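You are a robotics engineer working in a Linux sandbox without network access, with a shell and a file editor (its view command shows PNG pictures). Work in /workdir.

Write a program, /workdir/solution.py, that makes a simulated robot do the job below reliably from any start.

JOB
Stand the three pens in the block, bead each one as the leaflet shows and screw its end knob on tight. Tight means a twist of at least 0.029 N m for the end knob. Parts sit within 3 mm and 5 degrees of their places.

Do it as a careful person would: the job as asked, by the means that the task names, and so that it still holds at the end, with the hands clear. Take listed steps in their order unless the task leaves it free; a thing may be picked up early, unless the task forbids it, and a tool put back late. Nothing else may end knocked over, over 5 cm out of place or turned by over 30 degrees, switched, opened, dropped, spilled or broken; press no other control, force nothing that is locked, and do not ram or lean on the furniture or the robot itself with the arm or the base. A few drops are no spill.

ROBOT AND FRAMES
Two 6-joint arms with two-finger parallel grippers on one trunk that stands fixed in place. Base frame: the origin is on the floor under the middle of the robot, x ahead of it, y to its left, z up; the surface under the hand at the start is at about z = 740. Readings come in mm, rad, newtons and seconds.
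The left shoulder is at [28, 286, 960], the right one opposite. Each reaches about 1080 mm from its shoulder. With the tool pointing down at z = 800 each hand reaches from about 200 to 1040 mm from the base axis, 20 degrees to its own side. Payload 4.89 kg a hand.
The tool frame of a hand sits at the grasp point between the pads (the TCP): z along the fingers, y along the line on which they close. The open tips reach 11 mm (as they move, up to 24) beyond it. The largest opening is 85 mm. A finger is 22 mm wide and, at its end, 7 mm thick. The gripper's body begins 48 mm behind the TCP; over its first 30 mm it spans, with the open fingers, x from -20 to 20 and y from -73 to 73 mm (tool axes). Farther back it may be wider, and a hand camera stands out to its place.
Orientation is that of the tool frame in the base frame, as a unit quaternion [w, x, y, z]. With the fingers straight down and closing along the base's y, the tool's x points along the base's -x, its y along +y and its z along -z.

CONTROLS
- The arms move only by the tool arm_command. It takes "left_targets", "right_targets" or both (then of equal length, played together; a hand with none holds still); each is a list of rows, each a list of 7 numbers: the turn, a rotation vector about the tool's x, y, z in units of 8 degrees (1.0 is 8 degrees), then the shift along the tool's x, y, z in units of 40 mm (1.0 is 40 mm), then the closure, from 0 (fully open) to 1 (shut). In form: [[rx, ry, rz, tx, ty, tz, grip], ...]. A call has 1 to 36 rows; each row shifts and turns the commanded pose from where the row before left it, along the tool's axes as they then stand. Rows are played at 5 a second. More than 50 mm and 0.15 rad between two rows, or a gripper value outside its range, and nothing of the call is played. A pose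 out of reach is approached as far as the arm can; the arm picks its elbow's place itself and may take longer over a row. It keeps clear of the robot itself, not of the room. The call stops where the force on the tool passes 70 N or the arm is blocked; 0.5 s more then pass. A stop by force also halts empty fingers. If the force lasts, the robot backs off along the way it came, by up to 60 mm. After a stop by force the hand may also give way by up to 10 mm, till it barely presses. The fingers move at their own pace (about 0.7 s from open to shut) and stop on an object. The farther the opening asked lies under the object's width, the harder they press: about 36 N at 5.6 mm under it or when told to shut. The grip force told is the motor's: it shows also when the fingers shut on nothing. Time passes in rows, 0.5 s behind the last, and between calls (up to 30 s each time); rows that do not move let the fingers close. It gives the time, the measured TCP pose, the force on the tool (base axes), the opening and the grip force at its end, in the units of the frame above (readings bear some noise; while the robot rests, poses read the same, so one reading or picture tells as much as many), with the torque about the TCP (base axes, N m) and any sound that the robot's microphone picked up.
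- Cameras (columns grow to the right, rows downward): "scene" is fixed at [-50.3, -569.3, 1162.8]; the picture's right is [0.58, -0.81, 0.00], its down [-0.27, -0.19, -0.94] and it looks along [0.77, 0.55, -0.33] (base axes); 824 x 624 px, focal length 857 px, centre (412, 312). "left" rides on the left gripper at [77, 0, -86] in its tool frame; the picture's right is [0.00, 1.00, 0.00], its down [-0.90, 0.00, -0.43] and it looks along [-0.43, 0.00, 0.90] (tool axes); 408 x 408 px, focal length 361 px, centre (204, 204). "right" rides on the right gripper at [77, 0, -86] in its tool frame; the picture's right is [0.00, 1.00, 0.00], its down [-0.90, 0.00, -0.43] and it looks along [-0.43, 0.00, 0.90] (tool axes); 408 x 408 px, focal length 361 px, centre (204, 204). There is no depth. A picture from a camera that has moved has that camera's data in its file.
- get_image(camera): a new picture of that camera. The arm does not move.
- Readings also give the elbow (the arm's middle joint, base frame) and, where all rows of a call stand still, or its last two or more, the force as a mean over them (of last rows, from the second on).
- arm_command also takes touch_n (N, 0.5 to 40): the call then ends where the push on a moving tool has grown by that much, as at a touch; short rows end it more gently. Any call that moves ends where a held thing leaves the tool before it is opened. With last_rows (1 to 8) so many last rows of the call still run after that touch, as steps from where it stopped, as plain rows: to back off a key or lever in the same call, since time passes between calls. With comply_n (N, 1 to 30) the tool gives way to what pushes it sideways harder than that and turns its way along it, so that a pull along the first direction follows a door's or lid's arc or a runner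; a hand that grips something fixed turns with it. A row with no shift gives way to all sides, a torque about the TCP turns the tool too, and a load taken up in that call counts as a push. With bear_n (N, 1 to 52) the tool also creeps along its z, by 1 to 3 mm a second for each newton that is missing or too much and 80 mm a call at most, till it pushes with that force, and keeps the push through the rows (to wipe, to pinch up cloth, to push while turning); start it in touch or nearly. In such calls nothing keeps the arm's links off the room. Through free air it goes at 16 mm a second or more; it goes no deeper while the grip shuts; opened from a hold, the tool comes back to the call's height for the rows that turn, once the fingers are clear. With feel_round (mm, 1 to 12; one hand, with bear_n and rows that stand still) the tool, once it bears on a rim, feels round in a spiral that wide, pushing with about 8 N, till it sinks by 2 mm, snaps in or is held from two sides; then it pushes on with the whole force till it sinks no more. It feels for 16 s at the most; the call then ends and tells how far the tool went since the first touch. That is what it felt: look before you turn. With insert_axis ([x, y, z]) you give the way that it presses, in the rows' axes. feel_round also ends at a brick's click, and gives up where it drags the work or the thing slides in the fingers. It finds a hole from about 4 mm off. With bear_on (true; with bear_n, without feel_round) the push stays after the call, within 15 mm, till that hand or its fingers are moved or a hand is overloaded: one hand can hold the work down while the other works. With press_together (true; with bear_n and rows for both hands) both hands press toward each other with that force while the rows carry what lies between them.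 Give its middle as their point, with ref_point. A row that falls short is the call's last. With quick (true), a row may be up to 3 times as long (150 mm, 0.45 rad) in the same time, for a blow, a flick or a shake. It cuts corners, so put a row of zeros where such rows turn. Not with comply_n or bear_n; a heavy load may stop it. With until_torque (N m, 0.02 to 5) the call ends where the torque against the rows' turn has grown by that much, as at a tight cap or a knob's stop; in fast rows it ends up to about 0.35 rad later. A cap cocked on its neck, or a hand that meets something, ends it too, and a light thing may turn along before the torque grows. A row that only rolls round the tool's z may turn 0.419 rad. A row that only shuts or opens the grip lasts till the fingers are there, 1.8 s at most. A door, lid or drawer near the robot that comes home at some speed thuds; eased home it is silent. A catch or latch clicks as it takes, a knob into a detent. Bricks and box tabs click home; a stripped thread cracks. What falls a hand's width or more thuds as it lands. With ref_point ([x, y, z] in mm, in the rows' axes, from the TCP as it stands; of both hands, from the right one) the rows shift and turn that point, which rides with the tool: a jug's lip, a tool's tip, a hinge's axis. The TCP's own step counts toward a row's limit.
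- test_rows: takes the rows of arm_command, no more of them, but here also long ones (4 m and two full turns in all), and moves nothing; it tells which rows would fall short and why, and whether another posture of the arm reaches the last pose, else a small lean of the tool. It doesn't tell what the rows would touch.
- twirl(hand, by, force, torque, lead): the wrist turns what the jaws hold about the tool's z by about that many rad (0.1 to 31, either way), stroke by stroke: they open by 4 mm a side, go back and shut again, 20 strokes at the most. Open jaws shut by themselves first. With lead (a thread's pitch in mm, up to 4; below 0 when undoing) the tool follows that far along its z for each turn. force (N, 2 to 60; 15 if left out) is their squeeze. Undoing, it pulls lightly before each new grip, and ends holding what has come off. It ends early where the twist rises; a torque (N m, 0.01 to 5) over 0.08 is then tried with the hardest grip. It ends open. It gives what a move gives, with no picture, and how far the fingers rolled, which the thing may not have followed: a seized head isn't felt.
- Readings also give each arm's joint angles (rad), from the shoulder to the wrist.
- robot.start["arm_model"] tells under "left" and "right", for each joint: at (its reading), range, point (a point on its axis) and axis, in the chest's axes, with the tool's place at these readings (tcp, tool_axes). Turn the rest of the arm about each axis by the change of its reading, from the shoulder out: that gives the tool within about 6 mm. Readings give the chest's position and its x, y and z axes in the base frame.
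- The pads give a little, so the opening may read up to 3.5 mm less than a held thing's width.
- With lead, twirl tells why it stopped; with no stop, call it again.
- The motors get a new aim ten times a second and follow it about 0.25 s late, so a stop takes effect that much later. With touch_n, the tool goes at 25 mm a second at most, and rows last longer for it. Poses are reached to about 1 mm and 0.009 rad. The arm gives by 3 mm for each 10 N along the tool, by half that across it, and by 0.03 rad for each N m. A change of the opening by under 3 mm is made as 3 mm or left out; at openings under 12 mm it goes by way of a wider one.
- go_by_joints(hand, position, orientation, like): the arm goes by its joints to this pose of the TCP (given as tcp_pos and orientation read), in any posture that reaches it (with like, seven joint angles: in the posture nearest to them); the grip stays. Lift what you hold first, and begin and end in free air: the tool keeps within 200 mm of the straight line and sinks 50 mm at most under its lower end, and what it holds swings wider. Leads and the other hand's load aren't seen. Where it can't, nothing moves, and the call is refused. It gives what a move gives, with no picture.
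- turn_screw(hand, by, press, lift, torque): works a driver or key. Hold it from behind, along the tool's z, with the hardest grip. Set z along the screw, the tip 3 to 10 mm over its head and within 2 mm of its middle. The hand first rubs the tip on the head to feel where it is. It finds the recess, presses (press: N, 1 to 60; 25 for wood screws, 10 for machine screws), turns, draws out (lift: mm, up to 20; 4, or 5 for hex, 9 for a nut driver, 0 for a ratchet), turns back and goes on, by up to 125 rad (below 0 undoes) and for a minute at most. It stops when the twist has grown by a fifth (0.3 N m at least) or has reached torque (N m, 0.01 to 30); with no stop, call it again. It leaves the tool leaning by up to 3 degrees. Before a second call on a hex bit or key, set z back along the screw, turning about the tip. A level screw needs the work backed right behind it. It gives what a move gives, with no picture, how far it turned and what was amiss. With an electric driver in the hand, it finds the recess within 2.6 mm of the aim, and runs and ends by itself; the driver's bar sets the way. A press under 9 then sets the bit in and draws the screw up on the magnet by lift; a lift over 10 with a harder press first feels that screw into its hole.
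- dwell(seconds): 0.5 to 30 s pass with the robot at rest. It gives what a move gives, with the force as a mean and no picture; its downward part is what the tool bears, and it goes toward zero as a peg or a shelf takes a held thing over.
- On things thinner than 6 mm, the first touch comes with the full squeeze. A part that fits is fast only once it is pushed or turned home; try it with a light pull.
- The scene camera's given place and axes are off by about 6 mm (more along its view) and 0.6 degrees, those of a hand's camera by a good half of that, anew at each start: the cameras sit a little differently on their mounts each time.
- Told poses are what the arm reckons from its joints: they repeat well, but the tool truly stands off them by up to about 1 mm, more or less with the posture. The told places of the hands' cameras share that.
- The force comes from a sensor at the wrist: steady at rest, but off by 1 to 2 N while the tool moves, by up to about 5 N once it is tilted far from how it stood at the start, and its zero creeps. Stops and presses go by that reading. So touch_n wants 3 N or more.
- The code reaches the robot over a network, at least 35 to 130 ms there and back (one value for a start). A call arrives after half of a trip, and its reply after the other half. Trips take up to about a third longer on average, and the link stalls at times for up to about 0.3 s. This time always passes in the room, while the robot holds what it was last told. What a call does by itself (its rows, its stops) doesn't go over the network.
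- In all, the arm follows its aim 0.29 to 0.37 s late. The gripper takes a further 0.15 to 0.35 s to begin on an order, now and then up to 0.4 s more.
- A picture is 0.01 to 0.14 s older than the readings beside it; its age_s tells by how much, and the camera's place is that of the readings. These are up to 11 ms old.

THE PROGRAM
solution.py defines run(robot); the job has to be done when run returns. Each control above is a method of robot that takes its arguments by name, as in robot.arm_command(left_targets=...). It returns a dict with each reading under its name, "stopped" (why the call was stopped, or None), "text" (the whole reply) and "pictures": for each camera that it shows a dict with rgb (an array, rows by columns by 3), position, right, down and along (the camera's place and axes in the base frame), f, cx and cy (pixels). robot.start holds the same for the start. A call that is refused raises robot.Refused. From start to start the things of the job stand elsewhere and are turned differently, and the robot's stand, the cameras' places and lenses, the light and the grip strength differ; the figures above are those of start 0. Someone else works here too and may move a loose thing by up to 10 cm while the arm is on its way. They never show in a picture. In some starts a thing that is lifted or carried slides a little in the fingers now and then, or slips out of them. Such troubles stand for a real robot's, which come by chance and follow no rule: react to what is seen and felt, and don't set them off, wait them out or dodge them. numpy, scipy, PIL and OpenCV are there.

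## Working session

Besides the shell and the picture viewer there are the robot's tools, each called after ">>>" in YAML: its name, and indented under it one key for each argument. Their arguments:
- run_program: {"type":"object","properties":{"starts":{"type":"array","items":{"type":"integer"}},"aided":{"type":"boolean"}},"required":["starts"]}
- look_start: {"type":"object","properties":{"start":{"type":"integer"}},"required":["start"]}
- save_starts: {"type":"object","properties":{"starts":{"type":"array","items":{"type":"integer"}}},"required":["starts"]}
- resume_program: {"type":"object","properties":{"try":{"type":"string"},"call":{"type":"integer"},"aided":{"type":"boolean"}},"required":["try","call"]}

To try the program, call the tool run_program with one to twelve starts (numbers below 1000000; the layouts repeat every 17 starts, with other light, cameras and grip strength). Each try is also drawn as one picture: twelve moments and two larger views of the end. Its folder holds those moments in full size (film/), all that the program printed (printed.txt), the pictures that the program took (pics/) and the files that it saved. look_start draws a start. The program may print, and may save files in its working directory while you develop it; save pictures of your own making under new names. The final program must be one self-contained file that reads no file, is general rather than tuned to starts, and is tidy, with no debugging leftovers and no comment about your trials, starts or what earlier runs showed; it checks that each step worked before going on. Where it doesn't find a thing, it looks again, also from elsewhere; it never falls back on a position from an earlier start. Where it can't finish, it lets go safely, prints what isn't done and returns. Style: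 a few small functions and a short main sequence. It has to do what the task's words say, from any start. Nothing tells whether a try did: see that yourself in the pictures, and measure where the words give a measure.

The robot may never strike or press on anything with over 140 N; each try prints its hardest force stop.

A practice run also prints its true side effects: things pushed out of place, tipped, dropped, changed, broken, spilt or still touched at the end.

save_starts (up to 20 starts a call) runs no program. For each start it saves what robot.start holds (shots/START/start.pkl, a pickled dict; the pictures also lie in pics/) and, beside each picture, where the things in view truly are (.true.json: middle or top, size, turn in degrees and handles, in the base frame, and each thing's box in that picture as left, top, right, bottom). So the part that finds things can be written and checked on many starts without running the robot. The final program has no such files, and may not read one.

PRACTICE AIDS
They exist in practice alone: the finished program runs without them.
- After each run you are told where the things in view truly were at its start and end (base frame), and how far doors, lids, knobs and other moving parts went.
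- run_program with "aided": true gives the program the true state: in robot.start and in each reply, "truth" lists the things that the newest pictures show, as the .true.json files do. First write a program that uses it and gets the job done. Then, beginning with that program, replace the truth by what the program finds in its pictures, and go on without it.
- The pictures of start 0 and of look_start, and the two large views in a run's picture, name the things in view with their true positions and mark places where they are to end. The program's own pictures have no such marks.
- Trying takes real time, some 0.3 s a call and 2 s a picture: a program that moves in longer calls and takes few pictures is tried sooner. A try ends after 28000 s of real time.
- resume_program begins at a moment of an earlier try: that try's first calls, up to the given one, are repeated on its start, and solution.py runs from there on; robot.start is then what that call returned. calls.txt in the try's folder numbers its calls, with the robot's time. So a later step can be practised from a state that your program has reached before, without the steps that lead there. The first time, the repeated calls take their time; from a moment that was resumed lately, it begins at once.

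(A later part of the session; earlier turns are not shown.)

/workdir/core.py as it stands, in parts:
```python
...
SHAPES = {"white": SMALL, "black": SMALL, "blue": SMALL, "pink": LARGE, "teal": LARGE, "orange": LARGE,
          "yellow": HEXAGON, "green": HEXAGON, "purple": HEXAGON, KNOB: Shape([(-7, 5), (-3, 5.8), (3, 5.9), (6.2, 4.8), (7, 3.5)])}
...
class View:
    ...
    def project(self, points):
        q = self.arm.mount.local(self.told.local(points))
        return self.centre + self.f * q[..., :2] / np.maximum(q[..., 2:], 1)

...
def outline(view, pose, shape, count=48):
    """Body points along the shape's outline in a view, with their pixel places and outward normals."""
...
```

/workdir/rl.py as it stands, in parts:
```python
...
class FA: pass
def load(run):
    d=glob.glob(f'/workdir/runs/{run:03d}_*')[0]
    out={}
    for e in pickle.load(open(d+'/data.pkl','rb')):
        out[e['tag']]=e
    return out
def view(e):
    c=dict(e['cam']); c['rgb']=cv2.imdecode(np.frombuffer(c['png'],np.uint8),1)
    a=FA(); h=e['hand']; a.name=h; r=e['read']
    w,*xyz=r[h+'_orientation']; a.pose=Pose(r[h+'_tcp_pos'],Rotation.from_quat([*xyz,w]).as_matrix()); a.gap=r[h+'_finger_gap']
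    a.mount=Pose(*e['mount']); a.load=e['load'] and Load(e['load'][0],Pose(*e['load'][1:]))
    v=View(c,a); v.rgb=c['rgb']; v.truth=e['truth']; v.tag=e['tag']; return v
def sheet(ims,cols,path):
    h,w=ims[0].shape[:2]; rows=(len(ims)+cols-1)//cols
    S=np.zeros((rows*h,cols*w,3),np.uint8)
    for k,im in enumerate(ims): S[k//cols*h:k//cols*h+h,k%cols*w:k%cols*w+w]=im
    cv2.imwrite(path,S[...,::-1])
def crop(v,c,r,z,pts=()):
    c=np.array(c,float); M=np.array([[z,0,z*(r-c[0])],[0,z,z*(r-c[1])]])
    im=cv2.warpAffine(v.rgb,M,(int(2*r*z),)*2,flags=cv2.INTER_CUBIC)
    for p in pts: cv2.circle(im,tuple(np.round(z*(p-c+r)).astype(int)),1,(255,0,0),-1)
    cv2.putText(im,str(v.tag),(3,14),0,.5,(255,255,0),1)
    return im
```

>>> run_program:
  starts: [0,1,2,3,4,5]
  aided: true

```text
start 0: the program ran to its end; ended at 177 s after 96 calls; force stops 0; side effects: none; picture: runs/017_start0/film.png
truly, at the start (base frame, mm): pen block middle [653.0, -18.0, 763.0], turned 166.0 degrees; beadable pen middle [674.0, 267.0, 761.0], turned -95.0 degrees; small bead middle [631.0, -261.0, 755.0], turned -70.0 degrees; large bead middle [495.0, -174.0, 757.0], turned 115.0 degrees; hexagon bead middle [581.0, -282.0, 755.0], turned 91.0 degrees; beadable pen middle [669.0, 214.0, 761.0], turned -95.0 degrees; hexagon bead middle [651.0, -120.0, 755.0], turned -128.0 degrees; large bead middle [581.0, -222.0, 757.0], turned 91.0 degrees; small bead middle [495.0, -213.0, 755.0], turned -108.0 degrees; beadable pen middle [679.0, 319.0, 761.0], turned -95.0 degrees; large bead middle [516.0, -273.0, 757.0], turned 33.0 degrees; small bead middle [567.0, -90.0, 748.0], turned 106.0 degrees; hexagon bead middle [494.0, -128.0, 755.0], turned -160.0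 degrees; end knob middle [460.0, -163.0, 755.0], turned 91.0 degrees; end knob middle [461.0, -223.0, 755.0], turned 91.0 degrees; end knob middle [461.0, -283.0, 755.0], turned 91.0 degrees
truly, at the end (base frame, mm): pen block middle [653.0, -18.0, 763.0], turned 166.0 degrees; beadable pen middle [713.0, -34.0, 814.0], turned -144.0 degrees; small bead middle [631.0, -261.0, 755.0], turned -70.0 degrees; large bead middle [495.0, -174.0, 757.0], turned 115.0 degrees; hexagon bead middle [581.0, -282.0, 755.0], turned 91.0 degrees; beadable pen middle [652.0, -19.0, 814.0], turned -113.0 degrees; hexagon bead middle [651.0, -120.0, 755.0], turned -128.0 degrees; large bead middle [581.0, -222.0, 757.0], turned 91.0 degrees; small bead middle [495.0, -213.0, 755.0], turned -108.0 degrees; large bead middle [516.0, -273.0, 757.0], turned 33.0 degrees; small bead middle [567.0, -90.0, 748.0], turned 106.0 degrees; end knob middle [461.0, -223.0, 755.0], turned 91.0 degrees; end knob middle [461.0, -283.0, 755.0], turned 91.0 degrees
  [pic8] find_block P([652.0, -20.0, 787.0] sl0.0 b0) q0.00
  [pic8] find_mat P([554.0, -224.0, 748.0] sl0.0 b0) q0.00
  [pic15] calibrate P([652.5, -17.8, 787.9] sl0.0 b0) q0.00
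  [pic15] calibrate P([652.5, -17.8, 788.0] sl0.0 b0) q0.00
  [pic22] calibrate P([653.4, -18.2, 786.5] sl0.0 b0) q0.00
  [pic22] calibrate P([653.4, -18.2, 786.5] sl0.0 b0) q0.00
  [pic22] heart_side P([653.4, -18.2, 786.5] sl0.0 b0) q0.00
  [pic22] heart_side P([652.5, -17.8, 788.0] sl0.0 b0) q0.00
  [pic22] find_mat P([554.0, -222.0, 748.0] sl0.0 b0) q0.00
  [pic22] sight_pen P([607.3, 272.9, 758.0] sl90.0 b-6) q0.00
  [pic22] sight_pen P([601.3, 220.9, 758.0] sl90.0 b-6) q0.00
  [pic22] sight_pen P([611.3, 326.9, 758.0] sl90.0 b-6) q0.00
[49 t74 pic22] stand_pen  pink
  [pic25] measure_pen P([606.4, 273.4, 761.4] sl90.1 b-5) q0.68 true beadable pen d[-0.4, 0.1, 0.3] T90
[56 t93 pic25] take  L pink pen P([606.4, 273.4, 761.4] sl90.1 b-5) P([668.7, 267.5, 776.1] sl149.9 b175) 28.00 10
  [pic31] measure_rod P([713.4, -33.6, 745.3] sl0.2 b179) q0.50 top [712.9, -33.6, 880.3] true beadable pen d[0.2, 0.4, -1.2] T0
[75 t132 pic31] stand_pen  teal
  [pic34] measure_pen P([601.4, 220.8, 761.2] sl90.2 b-5) q0.70 true beadable pen d[-0.4, 0.4, -0.0] T90
[82 t149 pic34] take  L teal pen P([601.4, 220.8, 761.2] sl90.2 b-5) P([663.6, 214.9, 775.7] sl149.8 b175) 28.00 10
    <92> l [640.8, -10.5, 832.0] F[-4.7, 2.4, -0.2] Tz0.02 g10.4 stopped in row 13 (left hand): the force on the tool changed by as much as was asked; the commanded pose now l
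  [92 pic37] !stand_pen: the teal pen does not go into its hole
the teal pen does not go into its hole
[92 t170 pic37] recover  1
Traceback (most recent call last):
  File "solution.py", line 1204, in arm_command
    def arm_command(s,**k): return s._call('arm_command',**k)
                                   ~~~~~~~^^^^^^^^^^^^^^^^^^^
  File "solution.py", line 1197, in _call
    r=getattr(s.r,name)(**k); _S['calls']+=1; _S['clock']=r['clock']; s.last=r
Refused: -0.14235294117647057 is not a number from 0 to 1
end: clock 176.7 calls 95 pics 37 cpu 5

start 1: the program ran to its end; ended at 327 s after 181 calls; force stops 0; side effects: none; picture: runs/017_start1/film.png
truly, at the start (base frame, mm): pen block middle [786.0, 7.0, 763.0], turned 8.0 degrees; beadable pen middle [748.0, 221.0, 761.0], turned -99.0 degrees; small bead middle [553.0, -325.0, 748.0], turned -89.0 degrees; large bead middle [778.0, -150.0, 757.0], turned -141.0 degrees; hexagon bead middle [755.0, -324.0, 755.0], turned 95.0 degrees; beadable pen middle [740.0, 168.0, 761.0], turned -99.0 degrees; hexagon bead middle [653.0, -181.0, 755.0], turned -22.0 degrees; large bead middle [750.0, -264.0, 757.0], turned 95.0 degrees; small bead middle [690.0, -270.0, 755.0], turned 95.0 degrees; beadable pen middle [757.0, 272.0, 761.0], turned -99.0 degrees; large bead middle [695.0, -329.0, 757.0], turned 95.0 degrees; small bead middle [586.0, -168.0, 755.0], turned -32.0 degrees; hexagon bead middle [738.0, -164.0, 755.0], turned -2.0 degrees; end knob middle [625.0, -215.0, 755.0], turned 95.0 degrees; end knob middle [630.0, -275.0, 755.0], turned 95.0 degrees; end knob middle [635.0, -335.0, 755.0], turned 95.0 degrees
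truly, at the end (base frame, mm): pen block middle [786.0, 7.0, 763.0], turned 8.0 degrees; beadable pen middle [725.0, -1.0, 814.0], turned -129.0 degrees; small bead middle [553.0, -325.0, 748.0], turned -89.0 degrees; large bead middle [778.0, -150.0, 757.0], turned -141.0 degrees; hexagon bead middle [755.0, -324.0, 755.0], turned 95.0 degrees; beadable pen middle [786.0, 7.0, 814.0], turned -173.0 degrees; hexagon bead middle [653.0, -181.0, 755.0], turned -22.0 degrees; large bead middle [750.0, -264.0, 757.0], turned 95.0 degrees; small bead middle [690.0, -270.0, 755.0], turned 95.0 degrees; beadable pen middle [848.0, 16.0, 814.0], turned -174.0 degrees; large bead middle [695.0, -329.0, 757.0], turned 95.0 degrees; hexagon bead middle [738.0, -164.0, 755.0], turned -2.0 degrees; end knob middle [625.0, -215.0, 755.0], turned 95.0 degrees; end knob middle [630.0, -275.0, 755.0], turned 95.0 degrees; end knob middle [635.0, -335.0, 755.0], turned 95.0 degrees; pen rest middle [732.0, 225.0, 751.0], turned -99.0 degrees
 true beadable pen d[0.6, 0.7, -1.4] T0
[76 t129 pic31] stand_pen  teal
  [pic34] measure_pen P([673.8, 182.4, 761.5] sl90.1 b-9) q0.68 true beadable pen d[0.4, 1.6, 0.3] T90
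[83 t145 pic34] take  L teal pen P([673.8, 182.4, 761.5] sl90.1 b-9) P([735.5, 172.4, 776.1] sl149.9 b171) 28.00 10
  [pic36] HELD beadable pen off[-0.4, -0.6, 2.2] T92 exp90 gap10.5
  [pic37] HELD beadable pen off[-0.9, -1.1, 2.4] T2 exp0 gap10.5
  [pic40] measure_rod P([786.1, 8.7, 745.6] sl0.3 b-1) q0.70 top [786.7, 8.7, 880.6] true beadable pen d[0.4, 0.7, -0.9] T0
[102 t183 pic40] stand_pen  black
  [pic43] measure_pen P([690.8, 285.6, 761.6] sl90.1 b-9) q0.70 true beadable pen d[0.5, 0.8, 0.4] T90
[109 t200 pic43] take  L black pen P([690.8, 285.6, 761.6] sl90.1 b-9) P([752.6, 275.6, 776.2] sl149.9 b171) 28.00 10
  [pic49] measure_rod P([847.6, 17.6, 745.4] sl0.4 b-36) q0.76 top [848.5, 16.9, 880.4] true beadable pen d[0.0, 1.2, -1.1] T0
[128 t238 pic49] thread_bead  pink white
  [pic52] measure_part P([695.4, 141.8, 745.8] sl80.5 b85) q0.51 true beadable pen d[-29.6, 142.8, -68.2] T0
[138 t258 pic52] take  R white P([695.4, 141.8, 745.8] sl80.5 b85) P([694.9, 135.8, 764.5] sl180.0 b0) 27.80 15.80
  [144 pic53] !take: the fingers did not close on the white
  [144 pic53] !thread_bead: the fingers did not close on the white
the fingers did not close on the white
[144 t268 pic53] recover  1
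[147 t276 pic53] look_again  1
[167 t302 pic61] thread_bead  pink white
  [pic64] measure_part P([677.5, 144.5, 744.6] sl83.6 b116) q0.46 true beadable pen d[-47.5, 145.5, -69.4] T0
[174 t316 pic64] take  R white P([677.5, 144.5, 744.6] sl83.6 b116) P([675.6, 138.9, 764.5] sl180.0 b0) 27.80 15.80
  [180 pic65] !take: the fingers did not close on the white
  [180 pic65] !thread_bead: the fingers did not close on the white
the fingers did not close on the white
[180 t327 pic65] recover  2
Traceback (most recent call last):
  File "solution.py", line 1204, in arm_command
    def arm_command(s,**k): return s._call('arm_command',**k)
                                   ~~~~~~~^^^^^^^^^^^^^^^^^^^
  File "solution.py", line 1197, in _call
    r=getattr(s.r,name)(**k); _S['calls']+=1; _S['clock']=r['clock']; s.last=r
Refused: -0.1435294117647059 is not a number from 0 to 1
end: clock 327.0 calls 180 pics 65 cpu 10

start 2: the program ran to its end; ended at 679 s after 333 calls; force stops 0; side effects: bead board is still touched; picture: runs/017_start2/film.png
truly, at the start (base frame, mm): pen block middle [553.0, 67.0, 763.0], turned 40.0 degrees; beadable pen middle [548.0, 295.0, 761.0], turned -62.0 degrees; small bead middle [618.0, -279.0, 755.0], turned 86.0 degrees; large bead middle [512.0, -119.0, 757.0], turned 164.0 degrees; hexagon bead middle [558.0, -275.0, 755.0], turned 86.0 degrees; beadable pen middle [573.0, 248.0, 761.0], turned -62.0 degrees; hexagon bead middle [590.0, -173.0, 755.0], turned 130.0 degrees; large bead middle [561.0, -215.0, 757.0], turned 86.0 degrees; small bead middle [502.0, -212.0, 755.0], turned 86.0 degrees; beadable pen middle [523.0, 341.0, 761.0], turned -62.0 degrees; large bead middle [522.0, -279.0, 757.0], turned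 -30.0 degrees; small bead middle [396.0, -98.0, 747.0], turned -73.0 degrees; hexagon bead middle [476.0, -264.0, 755.0], turned 40.0 degrees; end knob middle [445.0, -148.0, 755.0], turned 86.0 degrees; end knob middle [442.0, -208.0, 755.0], turned 86.0 degrees; end knob middle [438.0, -268.0, 755.0], turned 86.0 degrees
truly, at the end (base frame, mm): pen block middle [553.0, 67.0, 763.0], turned 40.0 degrees; beadable pen middle [505.0, 27.0, 814.0], turned -129.0 degrees; small bead middle [505.0, 27.0, 836.0], turned 156.0 degrees; large bead middle [505.0, 26.0, 852.0], turned 170.0 degrees; hexagon bead middle [558.0, -275.0, 755.0], turned 86.0 degrees; beadable pen middle [553.0, 67.0, 814.0], turned -127.0 degrees; hexagon bead middle [553.0, 67.0, 836.0], turned -157.0 degrees; large bead middle [553.0, 67.0, 852.0], turned 160.0 degrees; small bead middle [502.0, -212.0, 755.0], turned 86.0 degrees; beadable pen middle [601.0, 107.0, 814.0], turned -130.0 degrees; large bead middle [600.0, 107.0, 838.0], turned 113.0 degrees; small bead middle [396.0, -98.0, 747.0], turned -73.0 degrees; hexagon bead middle [476.0, -264.0, 755.0], turned 41.0 degrees; end knob middle [445.0, -148.0, 755.0], turned 86.0 degrees; end knob middle [442.0, -208.0, 755.0], turned 86.0 degrees; end knob middle [438.0, -268.0, 755.0], turned 86.0 degrees
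 -215.9, 758.0] sl2.1 b-167) q0.87 true large bead d[0.2, -0.9, 1.0] T0
[264 t550 pic98] take  R teal P([561.2, -215.9, 758.0] sl2.1 b-167) P([561.2, -215.9, 774.3] sl180.0 b0) 31.80 19.80
[271 t560 pic100] put_on_rod  R teal 16
  [pic103] measure_rod P([552.3, 66.1, 745.2] sl0.2 b-150) q0.54 top [551.9, 65.9, 880.2] true beadable pen d[0.1, -1.0, -1.3] T0
  [pic106] measure_rod P([552.4, 66.1, 746.5] sl0.1 b-1) q0.84 top [552.8, 66.1, 881.5] true beadable pen d[-0.4, -0.9, -0.0] T0
[288 t599 pic106] thread_bead  black blue
  [pic109] measure_part P([395.2, -99.0, 747.7] sl3.9 b-117) q0.87 true small bead d[-0.8, -1.0, 0.7] T0
[295 t617 pic109] take  R blue P([395.2, -99.0, 747.7] sl3.9 b-117) P([395.2, -99.0, 765.9] sl180.0 b0) 27.80 15.80
    <299> r [395.3, -99.1, 769.8] F[1.0, -0.2, 0.9] Tz-0.02 g27.6 stopped in row 8 (right hand): the force on the tool changed by as much as was asked; the commanded pose now l
  [299 pic110] !take: the fingers touched something on the way to the blue
  [299 pic110] !thread_bead: the fingers touched something on the way to the blue
the fingers touched something on the way to the blue
[299 t623 pic110] recover  1
[302 t632 pic110] look_again  1
[321 t657 pic118] thread_bead  black blue
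  [pic121] measure_part P([395.3, -98.9, 747.9] sl3.9 b-135) q0.96 true small bead d[-0.7, -0.9, 0.9] T0
[328 t672 pic121] take  R blue P([395.3, -98.9, 747.9] sl3.9 b-135) P([395.3, -98.9, 766.2] sl180.0 b0) 27.80 15.80
    <332> r [395.7, -99.0, 770.3] F[-0.1, 0.1, 1.7] Tz-0.01 g27.2 stopped in row 8 (right hand): the force on the tool changed by as much as was asked; the commanded pose now l
  [332 pic122] !take: the fingers touched something on the way to the blue
  [332 pic122] !thread_bead: the fingers touched something on the way to the blue
the fingers touched something on the way to the blue
[332 t679 pic122] recover  2
Traceback (most recent call last):
  File "solution.py", line 1204, in arm_command
    def arm_command(s,**k): return s._call('arm_command',**k)
                                   ~~~~~~~^^^^^^^^^^^^^^^^^^^
  File "solution.py", line 1197, in _call
    r=getattr(s.r,name)(**k); _S['calls']+=1; _S['clock']=r['clock']; s.last=r
Refused: -0.14235294117647057 is not a number from 0 to 1
end: clock 678.6 calls 332 pics 122 cpu 16

start 3: the program ran to its end; ended at 1317 s after 662 calls; force stops 0; side effects: pen knob1 is still touched; pen knob2 is still touched; pen knob1 does not stay where it was left; picture: runs/017_start3/film.png
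truly, at the start (base frame, mm): pen block middle [833.0, 110.0, 763.0], turned 96.0 degrees; beadable pen middle [769.0, 314.0, 761.0], turned -110.0 degrees; small bead middle [761.0, -233.0, 755.0], turned 174.0 degrees; large bead middle [578.0, -65.0, 757.0], turned -22.0 degrees; hexagon bead middle [726.0, -227.0, 755.0], turned 89.0 degrees; beadable pen middle [751.0, 265.0, 761.0], turned -110.0 degrees; hexagon bead middle [726.0, -37.0, 749.0], turned 173.0 degrees; large bead middle [726.0, -152.0, 757.0], turned 29.0 degrees; small bead middle [667.0, -166.0, 755.0], turned 89.0 degrees; beadable pen middle [787.0, 363.0, 761.0], turned -110.0 degrees; large bead middle [646.0, -220.0, 757.0], turned 168.0 degrees; small bead middle [647.0, -105.0, 755.0], turned -47.0 degrees; hexagon bead middle [680.0, -55.0, 755.0], turned -91.0 degrees; end knob middle [613.0, -76.0, 755.0], turned -32.0 degrees; end knob middle [607.0, -165.0, 755.0], turned 89.0 degrees; end knob middle [606.0, -225.0, 755.0], turned 89.0 degrees
truly, at the end (base frame, mm): pen block middle [832.0, 110.0, 763.0], turned 96.0 degrees; beadable pen middle [839.0, 48.0, 814.0], turned -115.0 degrees; small bead middle [840.0, 49.0, 836.0], turned 79.0 degrees; large bead middle [841.0, 49.0, 852.0], turned 75.0 degrees; hexagon bead middle [841.0, 49.0, 868.0], turned 29.0 degrees; beadable pen middle [833.0, 109.0, 814.0], turned -95.0 degrees; hexagon bead middle [833.0, 109.0, 836.0], turned -144.0 degrees; small bead middle [834.0, 108.0, 868.0], turned 149.0 degrees; large bead middle [825.0, 172.0, 838.0], turned -102.0 degrees; small bead middle [825.0, 171.0, 854.0], turned -1.0 degrees; hexagon bead middle [825.0, 171.0, 868.0], turned -79.0 degrees; end knob middle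 [843.0, 41.0, 895.0], turned 148.0 degrees; end knob middle [841.0, 49.0, 882.0], turned 166.0 degrees; pen leaflet middle [1021.0, 107.0, 873.0], turned -82.0 degrees; bead board middle [702.0, -166.0, 744.0], turned -91.0 degrees; pen rest middle [753.0, 318.0, 751.0], turned -110.0 degrees
torque grew by the amount asked; the commanded pose is now the measured one
    <600> l [837.8, 48.3, 901.3] F[1.0, -0.6, 0.9] Tz0.01 g22.1
    <603> l [837.9, 48.7, 901.3] F[0.1, -0.2, 0.3] Tz-0.02 g12.5 stopped in row 2 (left hand): the torque grew by the amount asked; the commanded pose is now the measured one
    <604> l [837.9, 48.6, 901.3] F[0.5, -0.6, 0.4] Tz0.0 g22.1
  [606 pic179] !tighten: the knob does not come tight
  [606 pic179] !screw_knob: the knob does not come tight
the knob does not come tight
[606 t1222 pic179] recover  1
[609 t1226 pic179] set_down  L L
    <610> l [830.8, 36.3, 936.4] F[1.1, -0.3, 1.1] Tz0.02 g0.0 stopped in row 3 (left hand): the held thing left the tool; the commanded pose is now the measured one
   PLAY left 24 from P([838.2, 48.5, 923.6] sl179.9 b-89) to P([745.1, -98.6, 794.1] sl180.0 b0) at P([830.8, 36.3, 936.4] sl179.3 b-35) rot [ -0.9   0.2 138.8] J [0.305, 0.993, 0.0, 0.616, 1.62, 1.567, 2.238] reach [1, 1, 1, 1, 1, 1, 1, 1, 1, 1, 1, 1, 1, 1, 1, 1, 1, 1, 1, 1, 1, 1, 1, 1] spin -28.150360606564558 -28.150360606564565
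    
  [610 pic179] !set_down: the left arm stopped in row 3 (left hand): the held thing left the tool; the commanded pose is now the measured one
  [610 pic179] !recover: the left arm stopped in row 3 (left hand): the held thing left the tool; the commanded pose is now the measured one
the left arm stopped in row 3 (left hand): the held thing left the tool; the commanded pose is now the measured one
[610 t1227 pic179] recover  2
[615 t1241 pic179] look_again  2
[635 t1268 pic187] screw_knob  pink
  [pic190] measure_part P([607.0, -164.8, 753.2] sl0.3 b13) q0.51 true end knob d[-0.0, 0.2, -1.8] T0
[645 t1289 pic190] take  L brass P([607.0, -164.8, 753.2] sl0.3 b13) P([607.0, -164.8, 772.8] sl180.0 b0) 23.80 11.80
[652 t1298 pic192] put_on_rod  L pink 5
  [pic195] measure_rod P([838.5, 48.2, 744.0] sl3.3 b-56) q0.43 top [842.8, 41.8, 878.7] true beadable pen d[1.7, -3.0, -2.7] T2
  [662 pic195] !put_on_rod: the left arm falls short
  [662 pic195] !screw_knob: the left arm falls short
the left arm falls short
Traceback (most recent call last):
  File "solution.py", line 1217, in run
    try: _run(_Robot(robot))
         ~~~~^^^^^^^^^^^^^^^
  File "solution.py", line 1139, in run
    attempt(scene, screw_knob, colour)
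    ~~~~~~~^^^^^^^^^^^^^^^^^^^^^^^^^^^
  File "solution.py", line 1128, in attempt
    raise Trouble("gave up")
<run_path>.Trouble: gave up
end: clock 1317.2 calls 662 pics 195 cpu 28

start 4: the program ran to its end; ended at 1420 s after 703 calls; force stops 1, the hardest at 87 N; side effects: pen bead small black is still touched; pen knob2 is still touched; picture: runs/017_start4/film.png
truly, at the start (base frame, mm): pen block middle [669.0, 79.0, 763.0], turned -82.0 degrees; beadable pen middle [699.0, 290.0, 761.0], turned -92.0 degrees; small bead middle [524.0, -189.0, 755.0], turned -166.0 degrees; large bead middle [589.0, 3.0, 750.0], turned 42.0 degrees; hexagon bead middle [679.0, -228.0, 755.0], turned 90.0 degrees; beadable pen middle [697.0, 237.0, 761.0], turned -92.0 degrees; hexagon bead middle [718.0, -38.0, 749.0], turned -177.0 degrees; large bead middle [679.0, -168.0, 757.0], turned 90.0 degrees; small bead middle [619.0, -169.0, 755.0], turned 90.0 degrees; beadable pen middle [701.0, 342.0, 761.0], turned -92.0 degrees; large bead middle [619.0, -229.0, 757.0], turned 90.0 degrees; small bead middle [707.0, -92.0, 755.0], turned -176.0 degrees; hexagon bead middle [658.0, -134.0, 755.0], turned 7.0 degrees; end knob middle [559.0, -109.0, 755.0], turned 90.0 degrees; end knob middle [559.0, -169.0, 755.0], turned 90.0 degrees; end knob middle [559.0, -229.0, 755.0], turned 90.0 degrees
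truly, at the end (base frame, mm): pen block middle [669.0, 79.0, 763.0], turned -82.0 degrees; beadable pen middle [660.0, 139.0, 814.0], turned -113.0 degrees; small bead middle [659.0, 139.0, 836.0], turned -177.0 degrees; large bead middle [659.0, 139.0, 852.0], turned 133.0 degrees; hexagon bead middle [659.0, 138.0, 868.0], turned 145.0 degrees; beadable pen middle [664.0, 81.0, 854.0], turned -85.0 degrees; hexagon bead middle [666.0, 81.0, 875.0], turned -163.0 degrees; large bead middle [668.0, 80.0, 891.0], turned 144.0 degrees; small bead middle [670.0, 79.0, 906.0], turned 144.0 degrees; beadable pen middle [678.0, 18.0, 814.0], turned -84.0 degrees; large bead middle [678.0, 17.0, 838.0], turned 146.0 degrees; small bead middle [678.0, 18.0, 854.0], turned -116.0 degrees; hexagon bead middle [678.0, 17.0, 868.0], turned 76.0 degrees; end knob middle [556.0, -110.0, 755.0], turned 90.0 degrees; end knob middle [659.0, 138.0, 882.0], turned 140.0 degrees; end knob middle [671.0, 79.0, 921.0], turned 150.0 degrees
 0.1, -0.1] Tz0.02 g22.1
    <692> r [669.1, 78.3, 902.8] F[0.7, 0.7, -0.2] Tz-0.03 g12.0 stopped in row 2 (right hand): the torque grew by the amount asked; the commanded pose is now the measured one
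    <693> r [669.1, 78.4, 902.7] F[0.6, 0.5, 0.2] Tz0.01 g22.1
  [695 pic195] !tighten: the knob does not come tight
  [695 pic195] !screw_knob: the knob does not come tight
the knob does not come tight
[695 t1408 pic195] recover  1
    <697> l [642.9, 76.0, 926.8] F[-15.3, -2.2, 8.8] Tz-0.1 g23.2 stops so far: 1, the hardest at 87 N stopped in row 6 (left hand): the force on the tool passed its limit at 87 N (the readings are from after the 
   PLAY left 17 from P([654.4, 76.3, 815.1] sl124.1 b8) to P([330.0, 540.0, 1060.0] sl180.0 b0) at P([642.9, 76.0, 926.8] sl128.1 b8) rot [  4.5 -51.7   5.9] J [0.504, 0.557, 0.0, 1.955, 3.306, 2.065, 0.405] reach [1, 1, 1, 1, 1, 1, 1, 1, 1, 1, 1, 1, 1, 1, 1, 1, 1] spin 1.4210854715202004e-14 50.932320508847035
    
  [697 pic195] !recover: the left arm stopped in row 6 (left hand): the force on the tool passed its limit at 87 N (the readings are from after the stop) (hand on the other arm); the commanded pose is now the measured one
the left arm stopped in row 6 (left hand): the force on the tool passed its limit at 87 N (the readings are from after the stop) (hand on the other arm); the commanded pose is now the measured one
[697 t1411 pic195] recover  2
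    <698> l [649.2, 76.9, 918.6] F[1.9, -0.1, -0.7] Tz0.1 g35.2 stops so far: 1, the hardest at 87 N
    <699> l [330.3, 537.2, 1049.1] F[1.0, -0.5, -0.2] Tz0.01 g35.2 stops so far: 1, the hardest at 87 N
    <700> l [330.2, 539.6, 1059.9] F[1.3, -0.5, -0.3] Tz0.0 g35.2 stops so far: 1, the hardest at 87 N
    <701> r [675.6, 79.4, 961.0] F[0.8, 0.0, -0.5] Tz0.0 g12.0 stops so far: 1, the hardest at 87 N
    <702> r [671.3, 78.5, 935.5] F[3.2, -0.3, 20.5] Tz0.03 g12.0 stops so far: 1, the hardest at 87 N
    <703> r [670.8, 78.6, 935.2] F[4.8, -0.5, 40.3] Tz0.02 g12.5 stops so far: 1, the hardest at 87 N
  [703 pic195] !recover: the right arm falls short
the right arm falls short
Traceback (most recent call last):
  File "solution.py", line 1217, in run
    try: _run(_Robot(robot))
         ~~~~^^^^^^^^^^^^^^^
  File "solution.py", line 1139, in run
    attempt(scene, screw_knob, colour)
    ~~~~~~~^^^^^^^^^^^^^^^^^^^^^^^^^^^
  File "solution.py", line 1128, in attempt
    raise Trouble("gave up")
<run_path>.Trouble: gave up
end: clock 1419.6 calls 703 pics 195 cpu 25

start 5: the program ran to its end; ended at 110 s after 66 calls; force stops 0; side effects: none; picture: runs/017_start5/film.png
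truly, at the start (base frame, mm): pen block middle [760.0, 93.0, 763.0], turned -128.0 degrees; beadable pen middle [739.0, 296.0, 761.0], turned -80.0 degrees; small bead middle [734.0, -190.0, 755.0], turned -145.0 degrees; large bead middle [639.0, -51.0, 757.0], turned -88.0 degrees; hexagon bead middle [682.0, -224.0, 755.0], turned 88.0 degrees; beadable pen middle [749.0, 243.0, 761.0], turned -80.0 degrees; hexagon bead middle [674.0, -84.0, 755.0], turned -170.0 degrees; large bead middle [685.0, -164.0, 757.0], turned 88.0 degrees; small bead middle [653.0, -166.0, 755.0], turned -171.0 degrees; beadable pen middle [730.0, 347.0, 761.0], turned -80.0 degrees; large bead middle [609.0, -215.0, 757.0], turned -67.0 degrees; small bead middle [700.0, -23.0, 747.0], turned 177.0 degrees; hexagon bead middle [757.0, -22.0, 747.0], turned 173.0 degrees; end knob middle [567.0, -99.0, 755.0], turned 88.0 degrees; end knob middle [565.0, -159.0, 755.0], turned 88.0 degrees; end knob middle [562.0, -219.0, 755.0], turned 88.0 degrees
truly, at the end (base frame, mm): pen block middle [760.0, 93.0, 763.0], turned -128.0 degrees; beadable pen middle [799.0, 141.0, 814.0], turned -119.0 degrees; small bead middle [734.0, -190.0, 755.0], turned -145.0 degrees; large bead middle [639.0, -51.0, 757.0], turned -88.0 degrees; hexagon bead middle [682.0, -224.0, 755.0], turned 88.0 degrees; beadable pen middle [749.0, 243.0, 761.0], turned -80.0 degrees; hexagon bead middle [674.0, -84.0, 755.0], turned -170.0 degrees; small bead middle [700.0, -23.0, 747.0], turned 177.0 degrees; end knob middle [567.0, -99.0, 755.0], turned 88.0 degrees; end knob middle [565.0, -159.0, 755.0], turned 88.0 degrees; end knob middle [562.0, -219.0, 755.0], turned 88.0 degrees
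  [pic8] find_block P([760.0, 90.0, 787.0] sl0.0 b0) q0.00
  [pic8] find_mat P([658.0, -160.0, 748.0] sl0.0 b0) q0.00
  [pic14] calibrate P([760.0, 93.2, 786.8] sl0.0 b0) q0.00
  [pic14] calibrate P([760.0, 93.2, 786.8] sl0.0 b0) q0.00
  [pic20] calibrate P([760.3, 91.8, 786.4] sl0.0 b0) q0.00
  [pic20] calibrate P([760.3, 91.8, 786.4] sl0.0 b0) q0.00
  [pic20] heart_side P([760.3, 91.8, 786.4] sl0.0 b0) q0.00
  [pic20] heart_side P([760.0, 93.2, 786.8] sl0.0 b0) q0.00
  [pic20] find_mat P([658.0, -162.0, 748.0] sl0.0 b0) q0.00
  [pic20] sight_pen P([675.6, 284.6, 758.0] sl90.0 b9) q0.00
  [pic20] sight_pen P([686.0, 228.2, 758.0] sl90.0 b12) q0.00
  [pic20] sight_pen P([665.6, 336.6, 758.0] sl90.0 b9) q0.00
[46 t66 pic20] stand_pen  pink
  [pic23] measure_pen P([672.9, 283.0, 760.7] sl90.1 b10) q0.40 true beadable pen d[0.3, -0.8, -0.4] T90
[53 t84 pic23] take  L pink pen P([672.9, 283.0, 760.7] sl90.1 b10) P([734.4, 294.3, 775.3] sl149.9 b-170) 28.00 10
    <63> l [783.8, 144.1, 837.8] F[1.0, 0.3, -2.3] Tz-0.1 g10.4 stopped in row 10 (left hand): the force on the tool changed by as much as was asked; the commanded pose now l
  [63 pic26] !stand_pen: the pink pen does not go into its hole
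the pink pen does not go into its hole
[63 t104 pic26] recover  1
Traceback (most recent call last):
  File "solution.py", line 1204, in arm_command
    def arm_command(s,**k): return s._call('arm_command',**k)
                                   ~~~~~~~^^^^^^^^^^^^^^^^^^^
  File "solution.py", line 1197, in _call
    r=getattr(s.r,name)(**k); _S['calls']+=1; _S['clock']=r['clock']; s.last=r
Refused: -0.1435294117647059 is not a number from 0 to 1
end: clock 110.0 calls 65 pics 26 cpu 4
```

```bash
cd /workdir && for s in 0 1 2 3 4 5; do echo == $s; grep -E "HELD|!|set_down|<[0-9]+>" runs/017_start$s/printed.txt | cut -c1-120 | awk '/torque grew|the torq|Tz.*g22/{n++; if(n>14)next} {print}' | head -48; done
```

```text
== 0
    <92> l [640.8, -10.5, 832.0] F[-4.7, 2.4, -0.2] Tz0.02 g10.4 stopped in row 13 (left hand): the force on the tool ch
  [92 pic37] !stand_pen: the teal pen does not go into its hole
== 1
  [pic36] HELD beadable pen off[-0.4, -0.6, 2.2] T92 exp90 gap10.5
  [pic37] HELD beadable pen off[-0.9, -1.1, 2.4] T2 exp0 gap10.5
  [144 pic53] !take: the fingers did not close on the white
  [144 pic53] !thread_bead: the fingers did not close on the white
  [180 pic65] !take: the fingers did not close on the white
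  [180 pic65] !thread_bead: the fingers did not close on the white
== 2
    <90> l [542.0, 78.2, 819.5] F[1.3, 1.6, -0.2] Tz-0.06 g10.4 stopped in row 17 (left hand): the force on the tool cha
  [226 pic84] !measure_part: the pink part is not where it seemed to be
    <299> r [395.3, -99.1, 769.8] F[1.0, -0.2, 0.9] Tz-0.02 g27.6 stopped in row 8 (right hand): the force on the tool c
  [299 pic110] !take: the fingers touched something on the way to the blue
  [299 pic110] !thread_bead: the fingers touched something on the way to the blue
    <332> r [395.7, -99.0, 770.3] F[-0.1, 0.1, 1.7] Tz-0.01 g27.2 stopped in row 8 (right hand): the force on the tool c
  [332 pic122] !take: the fingers touched something on the way to the blue
  [332 pic122] !thread_bead: the fingers touched something on the way to the blue
== 3
  [pic52] HELD small bead off[-0.6, 1.0, 0.8] T0 exp5 gap15.5
[138 t269 pic52] set_down  R L
    <141> r [594.8, -255.3, 774.6] F[-1.6, 0.1, 0.8] Tz0.0 g15.5 stopped in row 8 (right hand): the force on the tool ch
[192 t382 pic68] set_down  L L
    <195> l [755.8, -84.1, 770.9] F[0.6, -0.5, 0.9] Tz0.09 g20.1 stopped in row 9 (left hand): the force on the tool cha
[307 t617 pic106] set_down  R L
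    <310> r [766.5, -80.9, 774.3] F[-1.5, 0.8, 1.1] Tz-0.02 g19.1 stopped in row 7 (right hand): the force on the tool c
[393 t793 pic133] set_down  R L
    <396> r [766.0, -80.7, 773.7] F[-0.9, -0.1, 1.3] Tz-0.02 g20.1 stopped in row 9 (right hand): the force on the tool 
[477 t970 pic160] set_down  L L
    <480> l [744.9, -98.7, 773.6] F[1.1, 0.2, 1.8] Tz0.04 g20.8 stopped in row 7 (left hand): the force on the tool chan
    <559> l [838.7, 47.9, 901.3] F[0.6, -0.2, 1.2] Tz0.07 g11.9 stopped in row 13 (left hand): the torque grew by the am
    <560> l [838.8, 47.9, 901.3] F[0.3, -0.2, 1.0] Tz0.01 g22.1
    <563> l [838.4, 49.1, 901.2] F[1.2, -0.5, 1.7] Tz0.0 g12.5 stopped in row 5 (left hand): the torque grew by the amou
    <564> l [838.4, 49.1, 901.2] F[0.8, -0.9, 1.9] Tz0.0 g22.1
    <567> l [838.1, 48.6, 901.5] F[0.0, -0.3, 1.0] Tz0.02 g11.9 stopped in row 3 (left hand): the torque grew by the amo
    <568> l [838.1, 48.6, 901.5] F[0.5, 0.0, 0.8] Tz0.01 g22.1
    <579> l [837.9, 48.4, 901.4] F[-0.3, 0.3, 0.7] Tz-0.01 g11.9 stopped in row 7 (left hand): the torque grew by the am
    <580> l [837.9, 48.3, 901.4] F[0.2, -0.2, 0.9] Tz0.02 g22.1
    <583> l [837.9, 48.4, 901.3] F[0.9, 0.0, 1.3] Tz0.01 g12.5 stopped in row 4 (left hand): the torque grew by the amou
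    <584> l [837.9, 48.4, 901.3] F[1.2, -0.7, 0.8] Tz0.02 g22.4
    <587> l [837.9, 48.4, 901.3] F[0.6, -0.9, 1.0] Tz-0.01 g11.9 stopped in row 3 (left hand): the torque grew by the am
    <588> l [837.9, 48.3, 901.3] F[1.2, -0.5, 1.2] Tz0.01 g22.1
    <591> l [837.9, 48.3, 901.3] F[1.3, -0.3, 0.7] Tz-0.03 g12.5 stopped in row 2 (left hand): the torque grew by the am
    <592> l [837.9, 48.3, 901.3] F[1.4, -0.2, 0.8] Tz0.01 g22.1
  [606 pic179] !tighten: the knob does not come tight
  [606 pic179] !screw_knob: the knob does not come tight
[609 t1226 pic179] set_down  L L
    <610> l [830.8, 36.3, 936.4] F[1.1, -0.3, 1.1] Tz0.02 g0.0 stopped in row 3 (left hand): the held thing left the too
  [610 pic179] !set_down: the left arm stopped in row 3 (left hand): the held thing left the tool; the commanded pose is
  [610 pic179] !recover: the left arm stopped in row 3 (left hand): the held thing left the tool; the commanded pose is 
  [662 pic195] !put_on_rod: the left arm falls short
  [662 pic195] !screw_knob: the left arm falls short
== 4
  [pic43] HELD beadable pen off[-2.1, 0.8, -0.7] T90 exp90 gap10.4
[138 t260 pic52] set_down  R R
    <141> r [763.3, -239.4, 775.4] F[-0.1, 0.3, 0.3] Tz0.03 g15.7 stopped in row 7 (right hand): the force on the tool c
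[190 t369 pic68] set_down  R R
    <193> r [740.6, -214.6, 771.1] F[-0.2, -2.0, 0.6] Tz-0.1 g19.5 stopped in row 7 (right hand): the force on the tool 
  [pic74] HELD hexagon bead off[-1.1, -0.7, 2.1] T0 exp1 gap20.0
  [pic76] HELD hexagon bead off[-1.8, -0.5, 1.7] T0 exp1 gap20.0
[273 t537 pic95] set_down  R R
    <276> r [760.3, -217.8, 775.6] F[0.5, 1.6, 0.7] Tz0.02 g19.2 stopped in row 7 (right hand): the force on the tool ch
  [pic103] HELD large bead off[-2.0, -0.4, 1.2] T0 exp3 gap19.2
  [pic136] HELD hexagon bead off[-1.7, -0.7, 1.5] T0 exp1 gap20.0
    <493> r [660.8, 138.3, 907.2] F[0.2, 0.2, 0.9] Tz0.05 g12.5 stopped in row 5 (right hand): the force on the tool cha
    <503> r [659.8, 138.0, 907.5] F[0.3, 0.4, 0.9] Tz0.05 g12.5 stopped in row 6 (right hand): the force on the tool cha
    <513> r [659.9, 138.2, 907.3] F[0.4, 0.4, 1.1] Tz0.04 g12.0 stopped in row 7 (right hand): the force on the tool cha
    <523> r [660.7, 138.1, 907.3] F[0.3, 0.5, 1.3] Tz0.05 g12.0 stopped in row 6 (right hand): the force on the tool cha
    <539> r [659.8, 138.9, 903.2] F[0.3, 0.5, 0.7] Tz0.06 g12.0 stopped in row 9 (right hand): the torque grew by the am
    <540> r [659.7, 139.0, 903.2] F[0.5, 0.7, 0.5] Tz0.03 g22.1
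    <543> r [660.8, 139.7, 902.2] F[0.4, 0.5, 0.5] Tz0.05 g12.0 stopped in row 13 (right hand): the torque grew by the a
    <544> r [660.7, 139.7, 902.2] F[0.1, 0.3, 0.2] Tz0.03 g22.1
    <571> r [660.4, 139.1, 903.0] F[0.4, 1.1, 0.0] Tz0.0 g12.0 stopped in row 8 (right hand): the torque grew by the amo
    <572> r [660.3, 139.1, 903.0] F[0.9, 0.5, 0.2] Tz0.02 g22.1
    <575> r [660.4, 139.2, 902.9] F[0.7, 1.1, 0.3] Tz0.0 g12.0 stopped in row 2 (right hand): the torque grew by the amo
    <576> r [660.4, 139.2, 902.9] F[0.6, 0.4, 0.0] Tz0.02 g22.1
    <579> r [660.5, 139.2, 902.9] F[0.3, 0.8, 0.1] Tz-0.06 g12.0 stopped in row 2 (right hand): the torque grew by the a
    <580> r [660.5, 139.2, 902.9] F[0.3, 0.3, 0.1] Tz0.02 g22.1
    <616> r [668.7, 77.5, 907.5] F[0.4, 0.4, 0.6] Tz0.02 g12.0 stopped in row 6 (right hand): the force on the tool chan
    <660> r [669.7, 78.1, 902.9] F[0.6, 0.2, -0.1] Tz0.04 g12.5 stopped in row 10 (right hand): the torque grew by the a
    <661> r [669.7, 78.1, 902.9] F[0.9, 0.5, -0.2] Tz0.02 g22.4
    <664> r [669.3, 77.8, 902.8] F[0.7, 0.2, 0.0] Tz-0.02 g12.5 stopped in row 3 (right hand): the torque grew by the am
    <665> r [669.2, 77.8, 902.7] F[0.6, 0.2, -0.3] Tz0.02 g22.1
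  [695 pic195] !tighten: the knob does not come tight
  [695 pic195] !screw_knob: the knob does not come tight
    <697> l [642.9, 76.0, 926.8] F[-15.3, -2.2, 8.8] Tz-0.1 g23.2 stops so far: 1, the hardest at 87 N stopped in row 6 
  [697 pic195] !recover: the left arm stopped in row 6 (left hand): the force on the tool passed its limit at 87 N (the 
    <698> l [649.2, 76.9, 918.6] F[1.9, -0.1, -0.7] Tz0.1 g35.2 stops so far: 1, the hardest at 87 N
    <699> l [330.3, 537.2, 1049.1] F[1.0, -0.5, -0.2] Tz0.01 g35.2 stops so far: 1, the hardest at 87 N
    <700> l [330.2, 539.6, 1059.9] F[1.3, -0.5, -0.3] Tz0.0 g35.2 stops so far: 1, the hardest at 87 N
    <701> r [675.6, 79.4, 961.0] F[0.8, 0.0, -0.5] Tz0.0 g12.0 stops so far: 1, the hardest at 87 N
    <702> r [671.3, 78.5, 935.5] F[3.2, -0.3, 20.5] Tz0.03 g12.0 stops so far: 1, the hardest at 87 N
    <703> r [670.8, 78.6, 935.2] F[4.8, -0.5, 40.3] Tz0.02 g12.5 stops so far: 1, the hardest at 87 N
  [703 pic195] !recover: the right arm falls short
== 5
    <63> l [783.8, 144.1, 837.8] F[1.0, 0.3, -2.3] Tz-0.1 g10.4 stopped in row 10 (left hand): the force on the tool cha
  [63 pic26] !stand_pen: the pink pen does not go into its hole
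```

```bash
cd /workdir && sed -i 's/^def load(run):/def load(run,s="*"):/; s/{run:03d}_\*/{run:03d}_start{s}/' rl.py && cat > a.py <<'EOF'
from rl import *
ims=[]
D=load(17,1)
for t in (50,51,52,53): 
    v=view(D[t]); ims.append(crop(v,(204,204),204,320/408,[v.project(np.array([695.4,141.8,745.8]))]))
D=load(17,2)
for t in (107,108,109,110): 
    v=view(D[t]); ims.append(crop(v,(204,204),204,320/408))
sheet(ims,4,'v/a.png')
EOF
python a.py; grep -h "find_mat" runs/017_start2/printed.txt
```

```text
  [pic8] find_mat P([532.0, -212.0, 748.0] sl0.0 b0) q0.00
  [pic21] find_mat P([536.0, -216.0, 748.0] sl0.0 b0) q0.00
```

View /workdir/v/a.png

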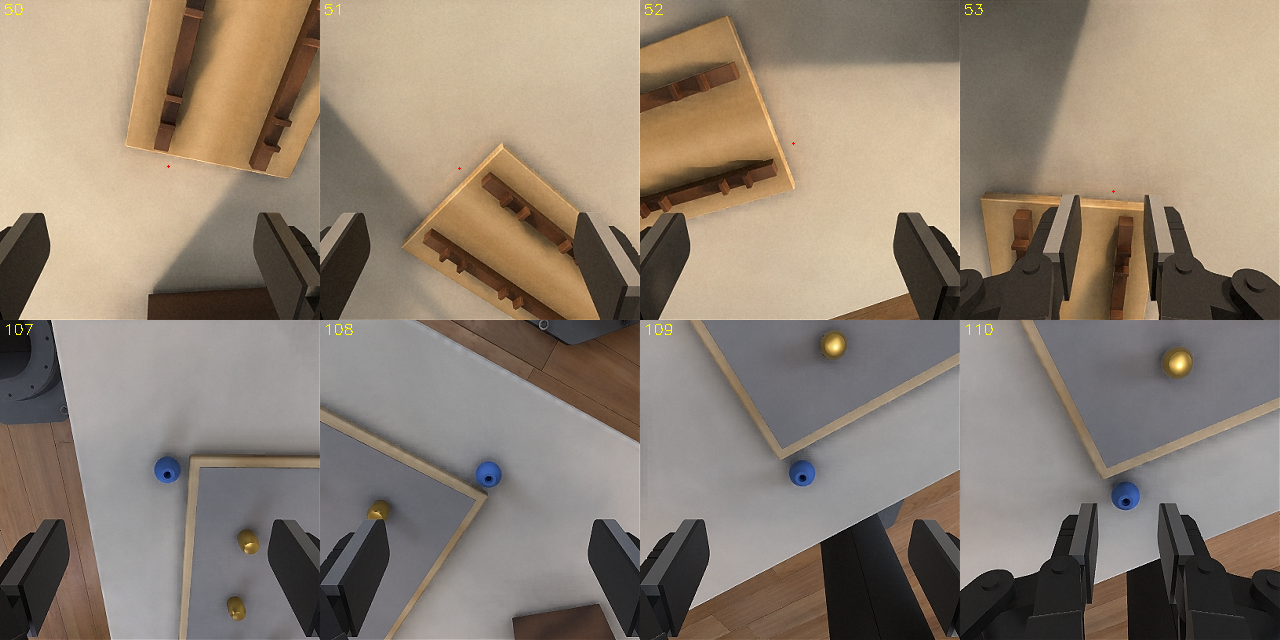

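```bash
cd /workdir && sed -n '/screw_knob  pink/,$p' runs/017_start4/printed.txt | grep -vE "Tz.*g(22|12..)( stopped in row [0-9]+ .right hand.: the torq|$)" | cut -c1-150 | head -32; cat > a.py <<'EOF'
from rl import *
ims=[]
D=load(17,4)
L=[t for t in D if D[t]['load'] and D[t]['load'][0]=='brass']
print(L)
for t in L[:12]: 
    v=view(D[t]); p=v.tool@v.arm.load.pose
    ims.append(crop(v,v.project(p.p)-[0,5],32,5,outline(v,p,SHAPES[v.arm.load.kind])[1]))
sheet(ims,4,'v/a.png')
EOF
python a.py
```

```text
[470 t946 pic161] screw_knob  pink
  [pic164] measure_part P([559.7, -169.8, 754.6] sl0.3 b-58) q0.31 true end knob d[0.7, -0.8, -0.4] T0
[477 t964 pic164] take  R brass P([559.7, -169.8, 754.6] sl0.3 b-58) P([559.7, -169.8, 773.0] sl180.0 b0) 23.80 11.80
[484 t972 pic166] put_on_rod  R pink 5
  [pic169] measure_rod P([660.6, 139.3, 746.6] sl0.1 b-90) q0.59 top [660.6, 139.0, 881.6] true beadable pen d[0.6, -0.9, 0.1] T0
    <493> r [660.8, 138.3, 907.2] F[0.2, 0.2, 0.9] Tz0.05 g12.5 stopped in row 5 (right hand): the force on the tool changed by as much as was asked; 
  [pic172] measure_rod P([660.6, 139.3, 746.5] sl0.6 b-141) q0.51 top [659.4, 138.3, 881.4] true beadable pen d[-0.0, -1.2, -0.0] T1
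    <503> r [659.8, 138.0, 907.5] F[0.3, 0.4, 0.9] Tz0.05 g12.5 stopped in row 6 (right hand): the force on the tool changed by as much as was asked; 
  [pic175] measure_rod P([660.5, 139.2, 746.3] sl0.6 b-132) q0.54 top [659.6, 138.2, 881.3] true beadable pen d[0.0, -1.3, -0.2] T1
    <513> r [659.9, 138.2, 907.3] F[0.4, 0.4, 1.1] Tz0.04 g12.0 stopped in row 7 (right hand): the force on the tool changed by as much as was asked; 
  [pic178] measure_rod P([660.6, 139.2, 746.2] sl0.5 b-135) q0.56 top [659.8, 138.4, 881.2] true beadable pen d[0.2, -1.2, -0.3] T0
    <523> r [660.7, 138.1, 907.3] F[0.3, 0.5, 1.3] Tz0.05 g12.0 stopped in row 6 (right hand): the force on the tool changed by as much as was asked; 
  [pic181] measure_rod P([660.5, 139.3, 746.1] sl0.4 b-139) q0.58 top [659.7, 138.6, 881.1] true beadable pen d[0.1, -1.1, -0.4] T0
[538 t1088 pic181] tighten R
    <540> r [659.7, 139.0, 903.2] F[0.5, 0.7, 0.5] Tz0.03 g22.1
    <544> r [660.7, 139.7, 902.2] F[0.1, 0.3, 0.2] Tz0.03 g22.1
    <572> r [660.3, 139.1, 903.0] F[0.9, 0.5, 0.2] Tz0.02 g22.1
    <576> r [660.4, 139.2, 902.9] F[0.6, 0.4, 0.0] Tz0.02 g22.1
    <580> r [660.5, 139.2, 902.9] F[0.3, 0.3, 0.1] Tz0.02 g22.1
[592 t1208 pic184] screw_knob  teal
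  [pic187] measure_part P([557.2, -231.5, 755.0] sl0.3 b-70) q0.29 true end knob d[0.2, -1.5, 0.0] T0
[600 t1227 pic187] take  R brass P([557.2, -231.5, 755.0] sl0.3 b-70) P([557.2, -231.5, 773.5] sl180.0 b0) 23.80 11.80
[607 t1236 pic189] put_on_rod  R teal 5
  [pic192] measure_rod P([669.4, 77.9, 746.6] sl0.0 b-121) q0.77 top [669.4, 77.8, 881.6] true beadable pen d[0.4, -1.2, 0.1] T0
    <616> r [668.7, 77.5, 907.5] F[0.4, 0.4, 0.6] Tz0.02 g12.0 stopped in row 6 (right hand): the force on the tool changed by as much as was asked; t
  [pic195] measure_rod P([669.4, 77.9, 746.4] sl0.0 b-105) q0.80 top [669.4, 77.8, 881.4] true beadable pen d[0.4, -1.1, -0.1] T0
[631 t1285 pic195] tighten R
    <661> r [669.7, 78.1, 902.9] F[0.9, 0.5, -0.2] Tz0.02 g22.4
    <665> r [669.2, 77.8, 902.7] F[0.6, 0.2, -0.3] Tz0.02 g22.1
    <669> r [669.4, 78.0, 902.9] F[0.6, 0.4, -0.1] Tz0.01 g22.1
    <673> r [669.4, 78.1, 902.8] F[0.4, 0.4, 0.1] Tz0.02 g22.1
    <677> r [669.4, 78.1, 902.8] F[0.5, 0.3, 0.1] Tz0.03 g22.1
[166, 167, 168, 169, 170, 171, 172, 173, 174, 175, 176, 177, 178, 179, 180, 181, 189, 190, 191, 192, 193, 194, 195]
```

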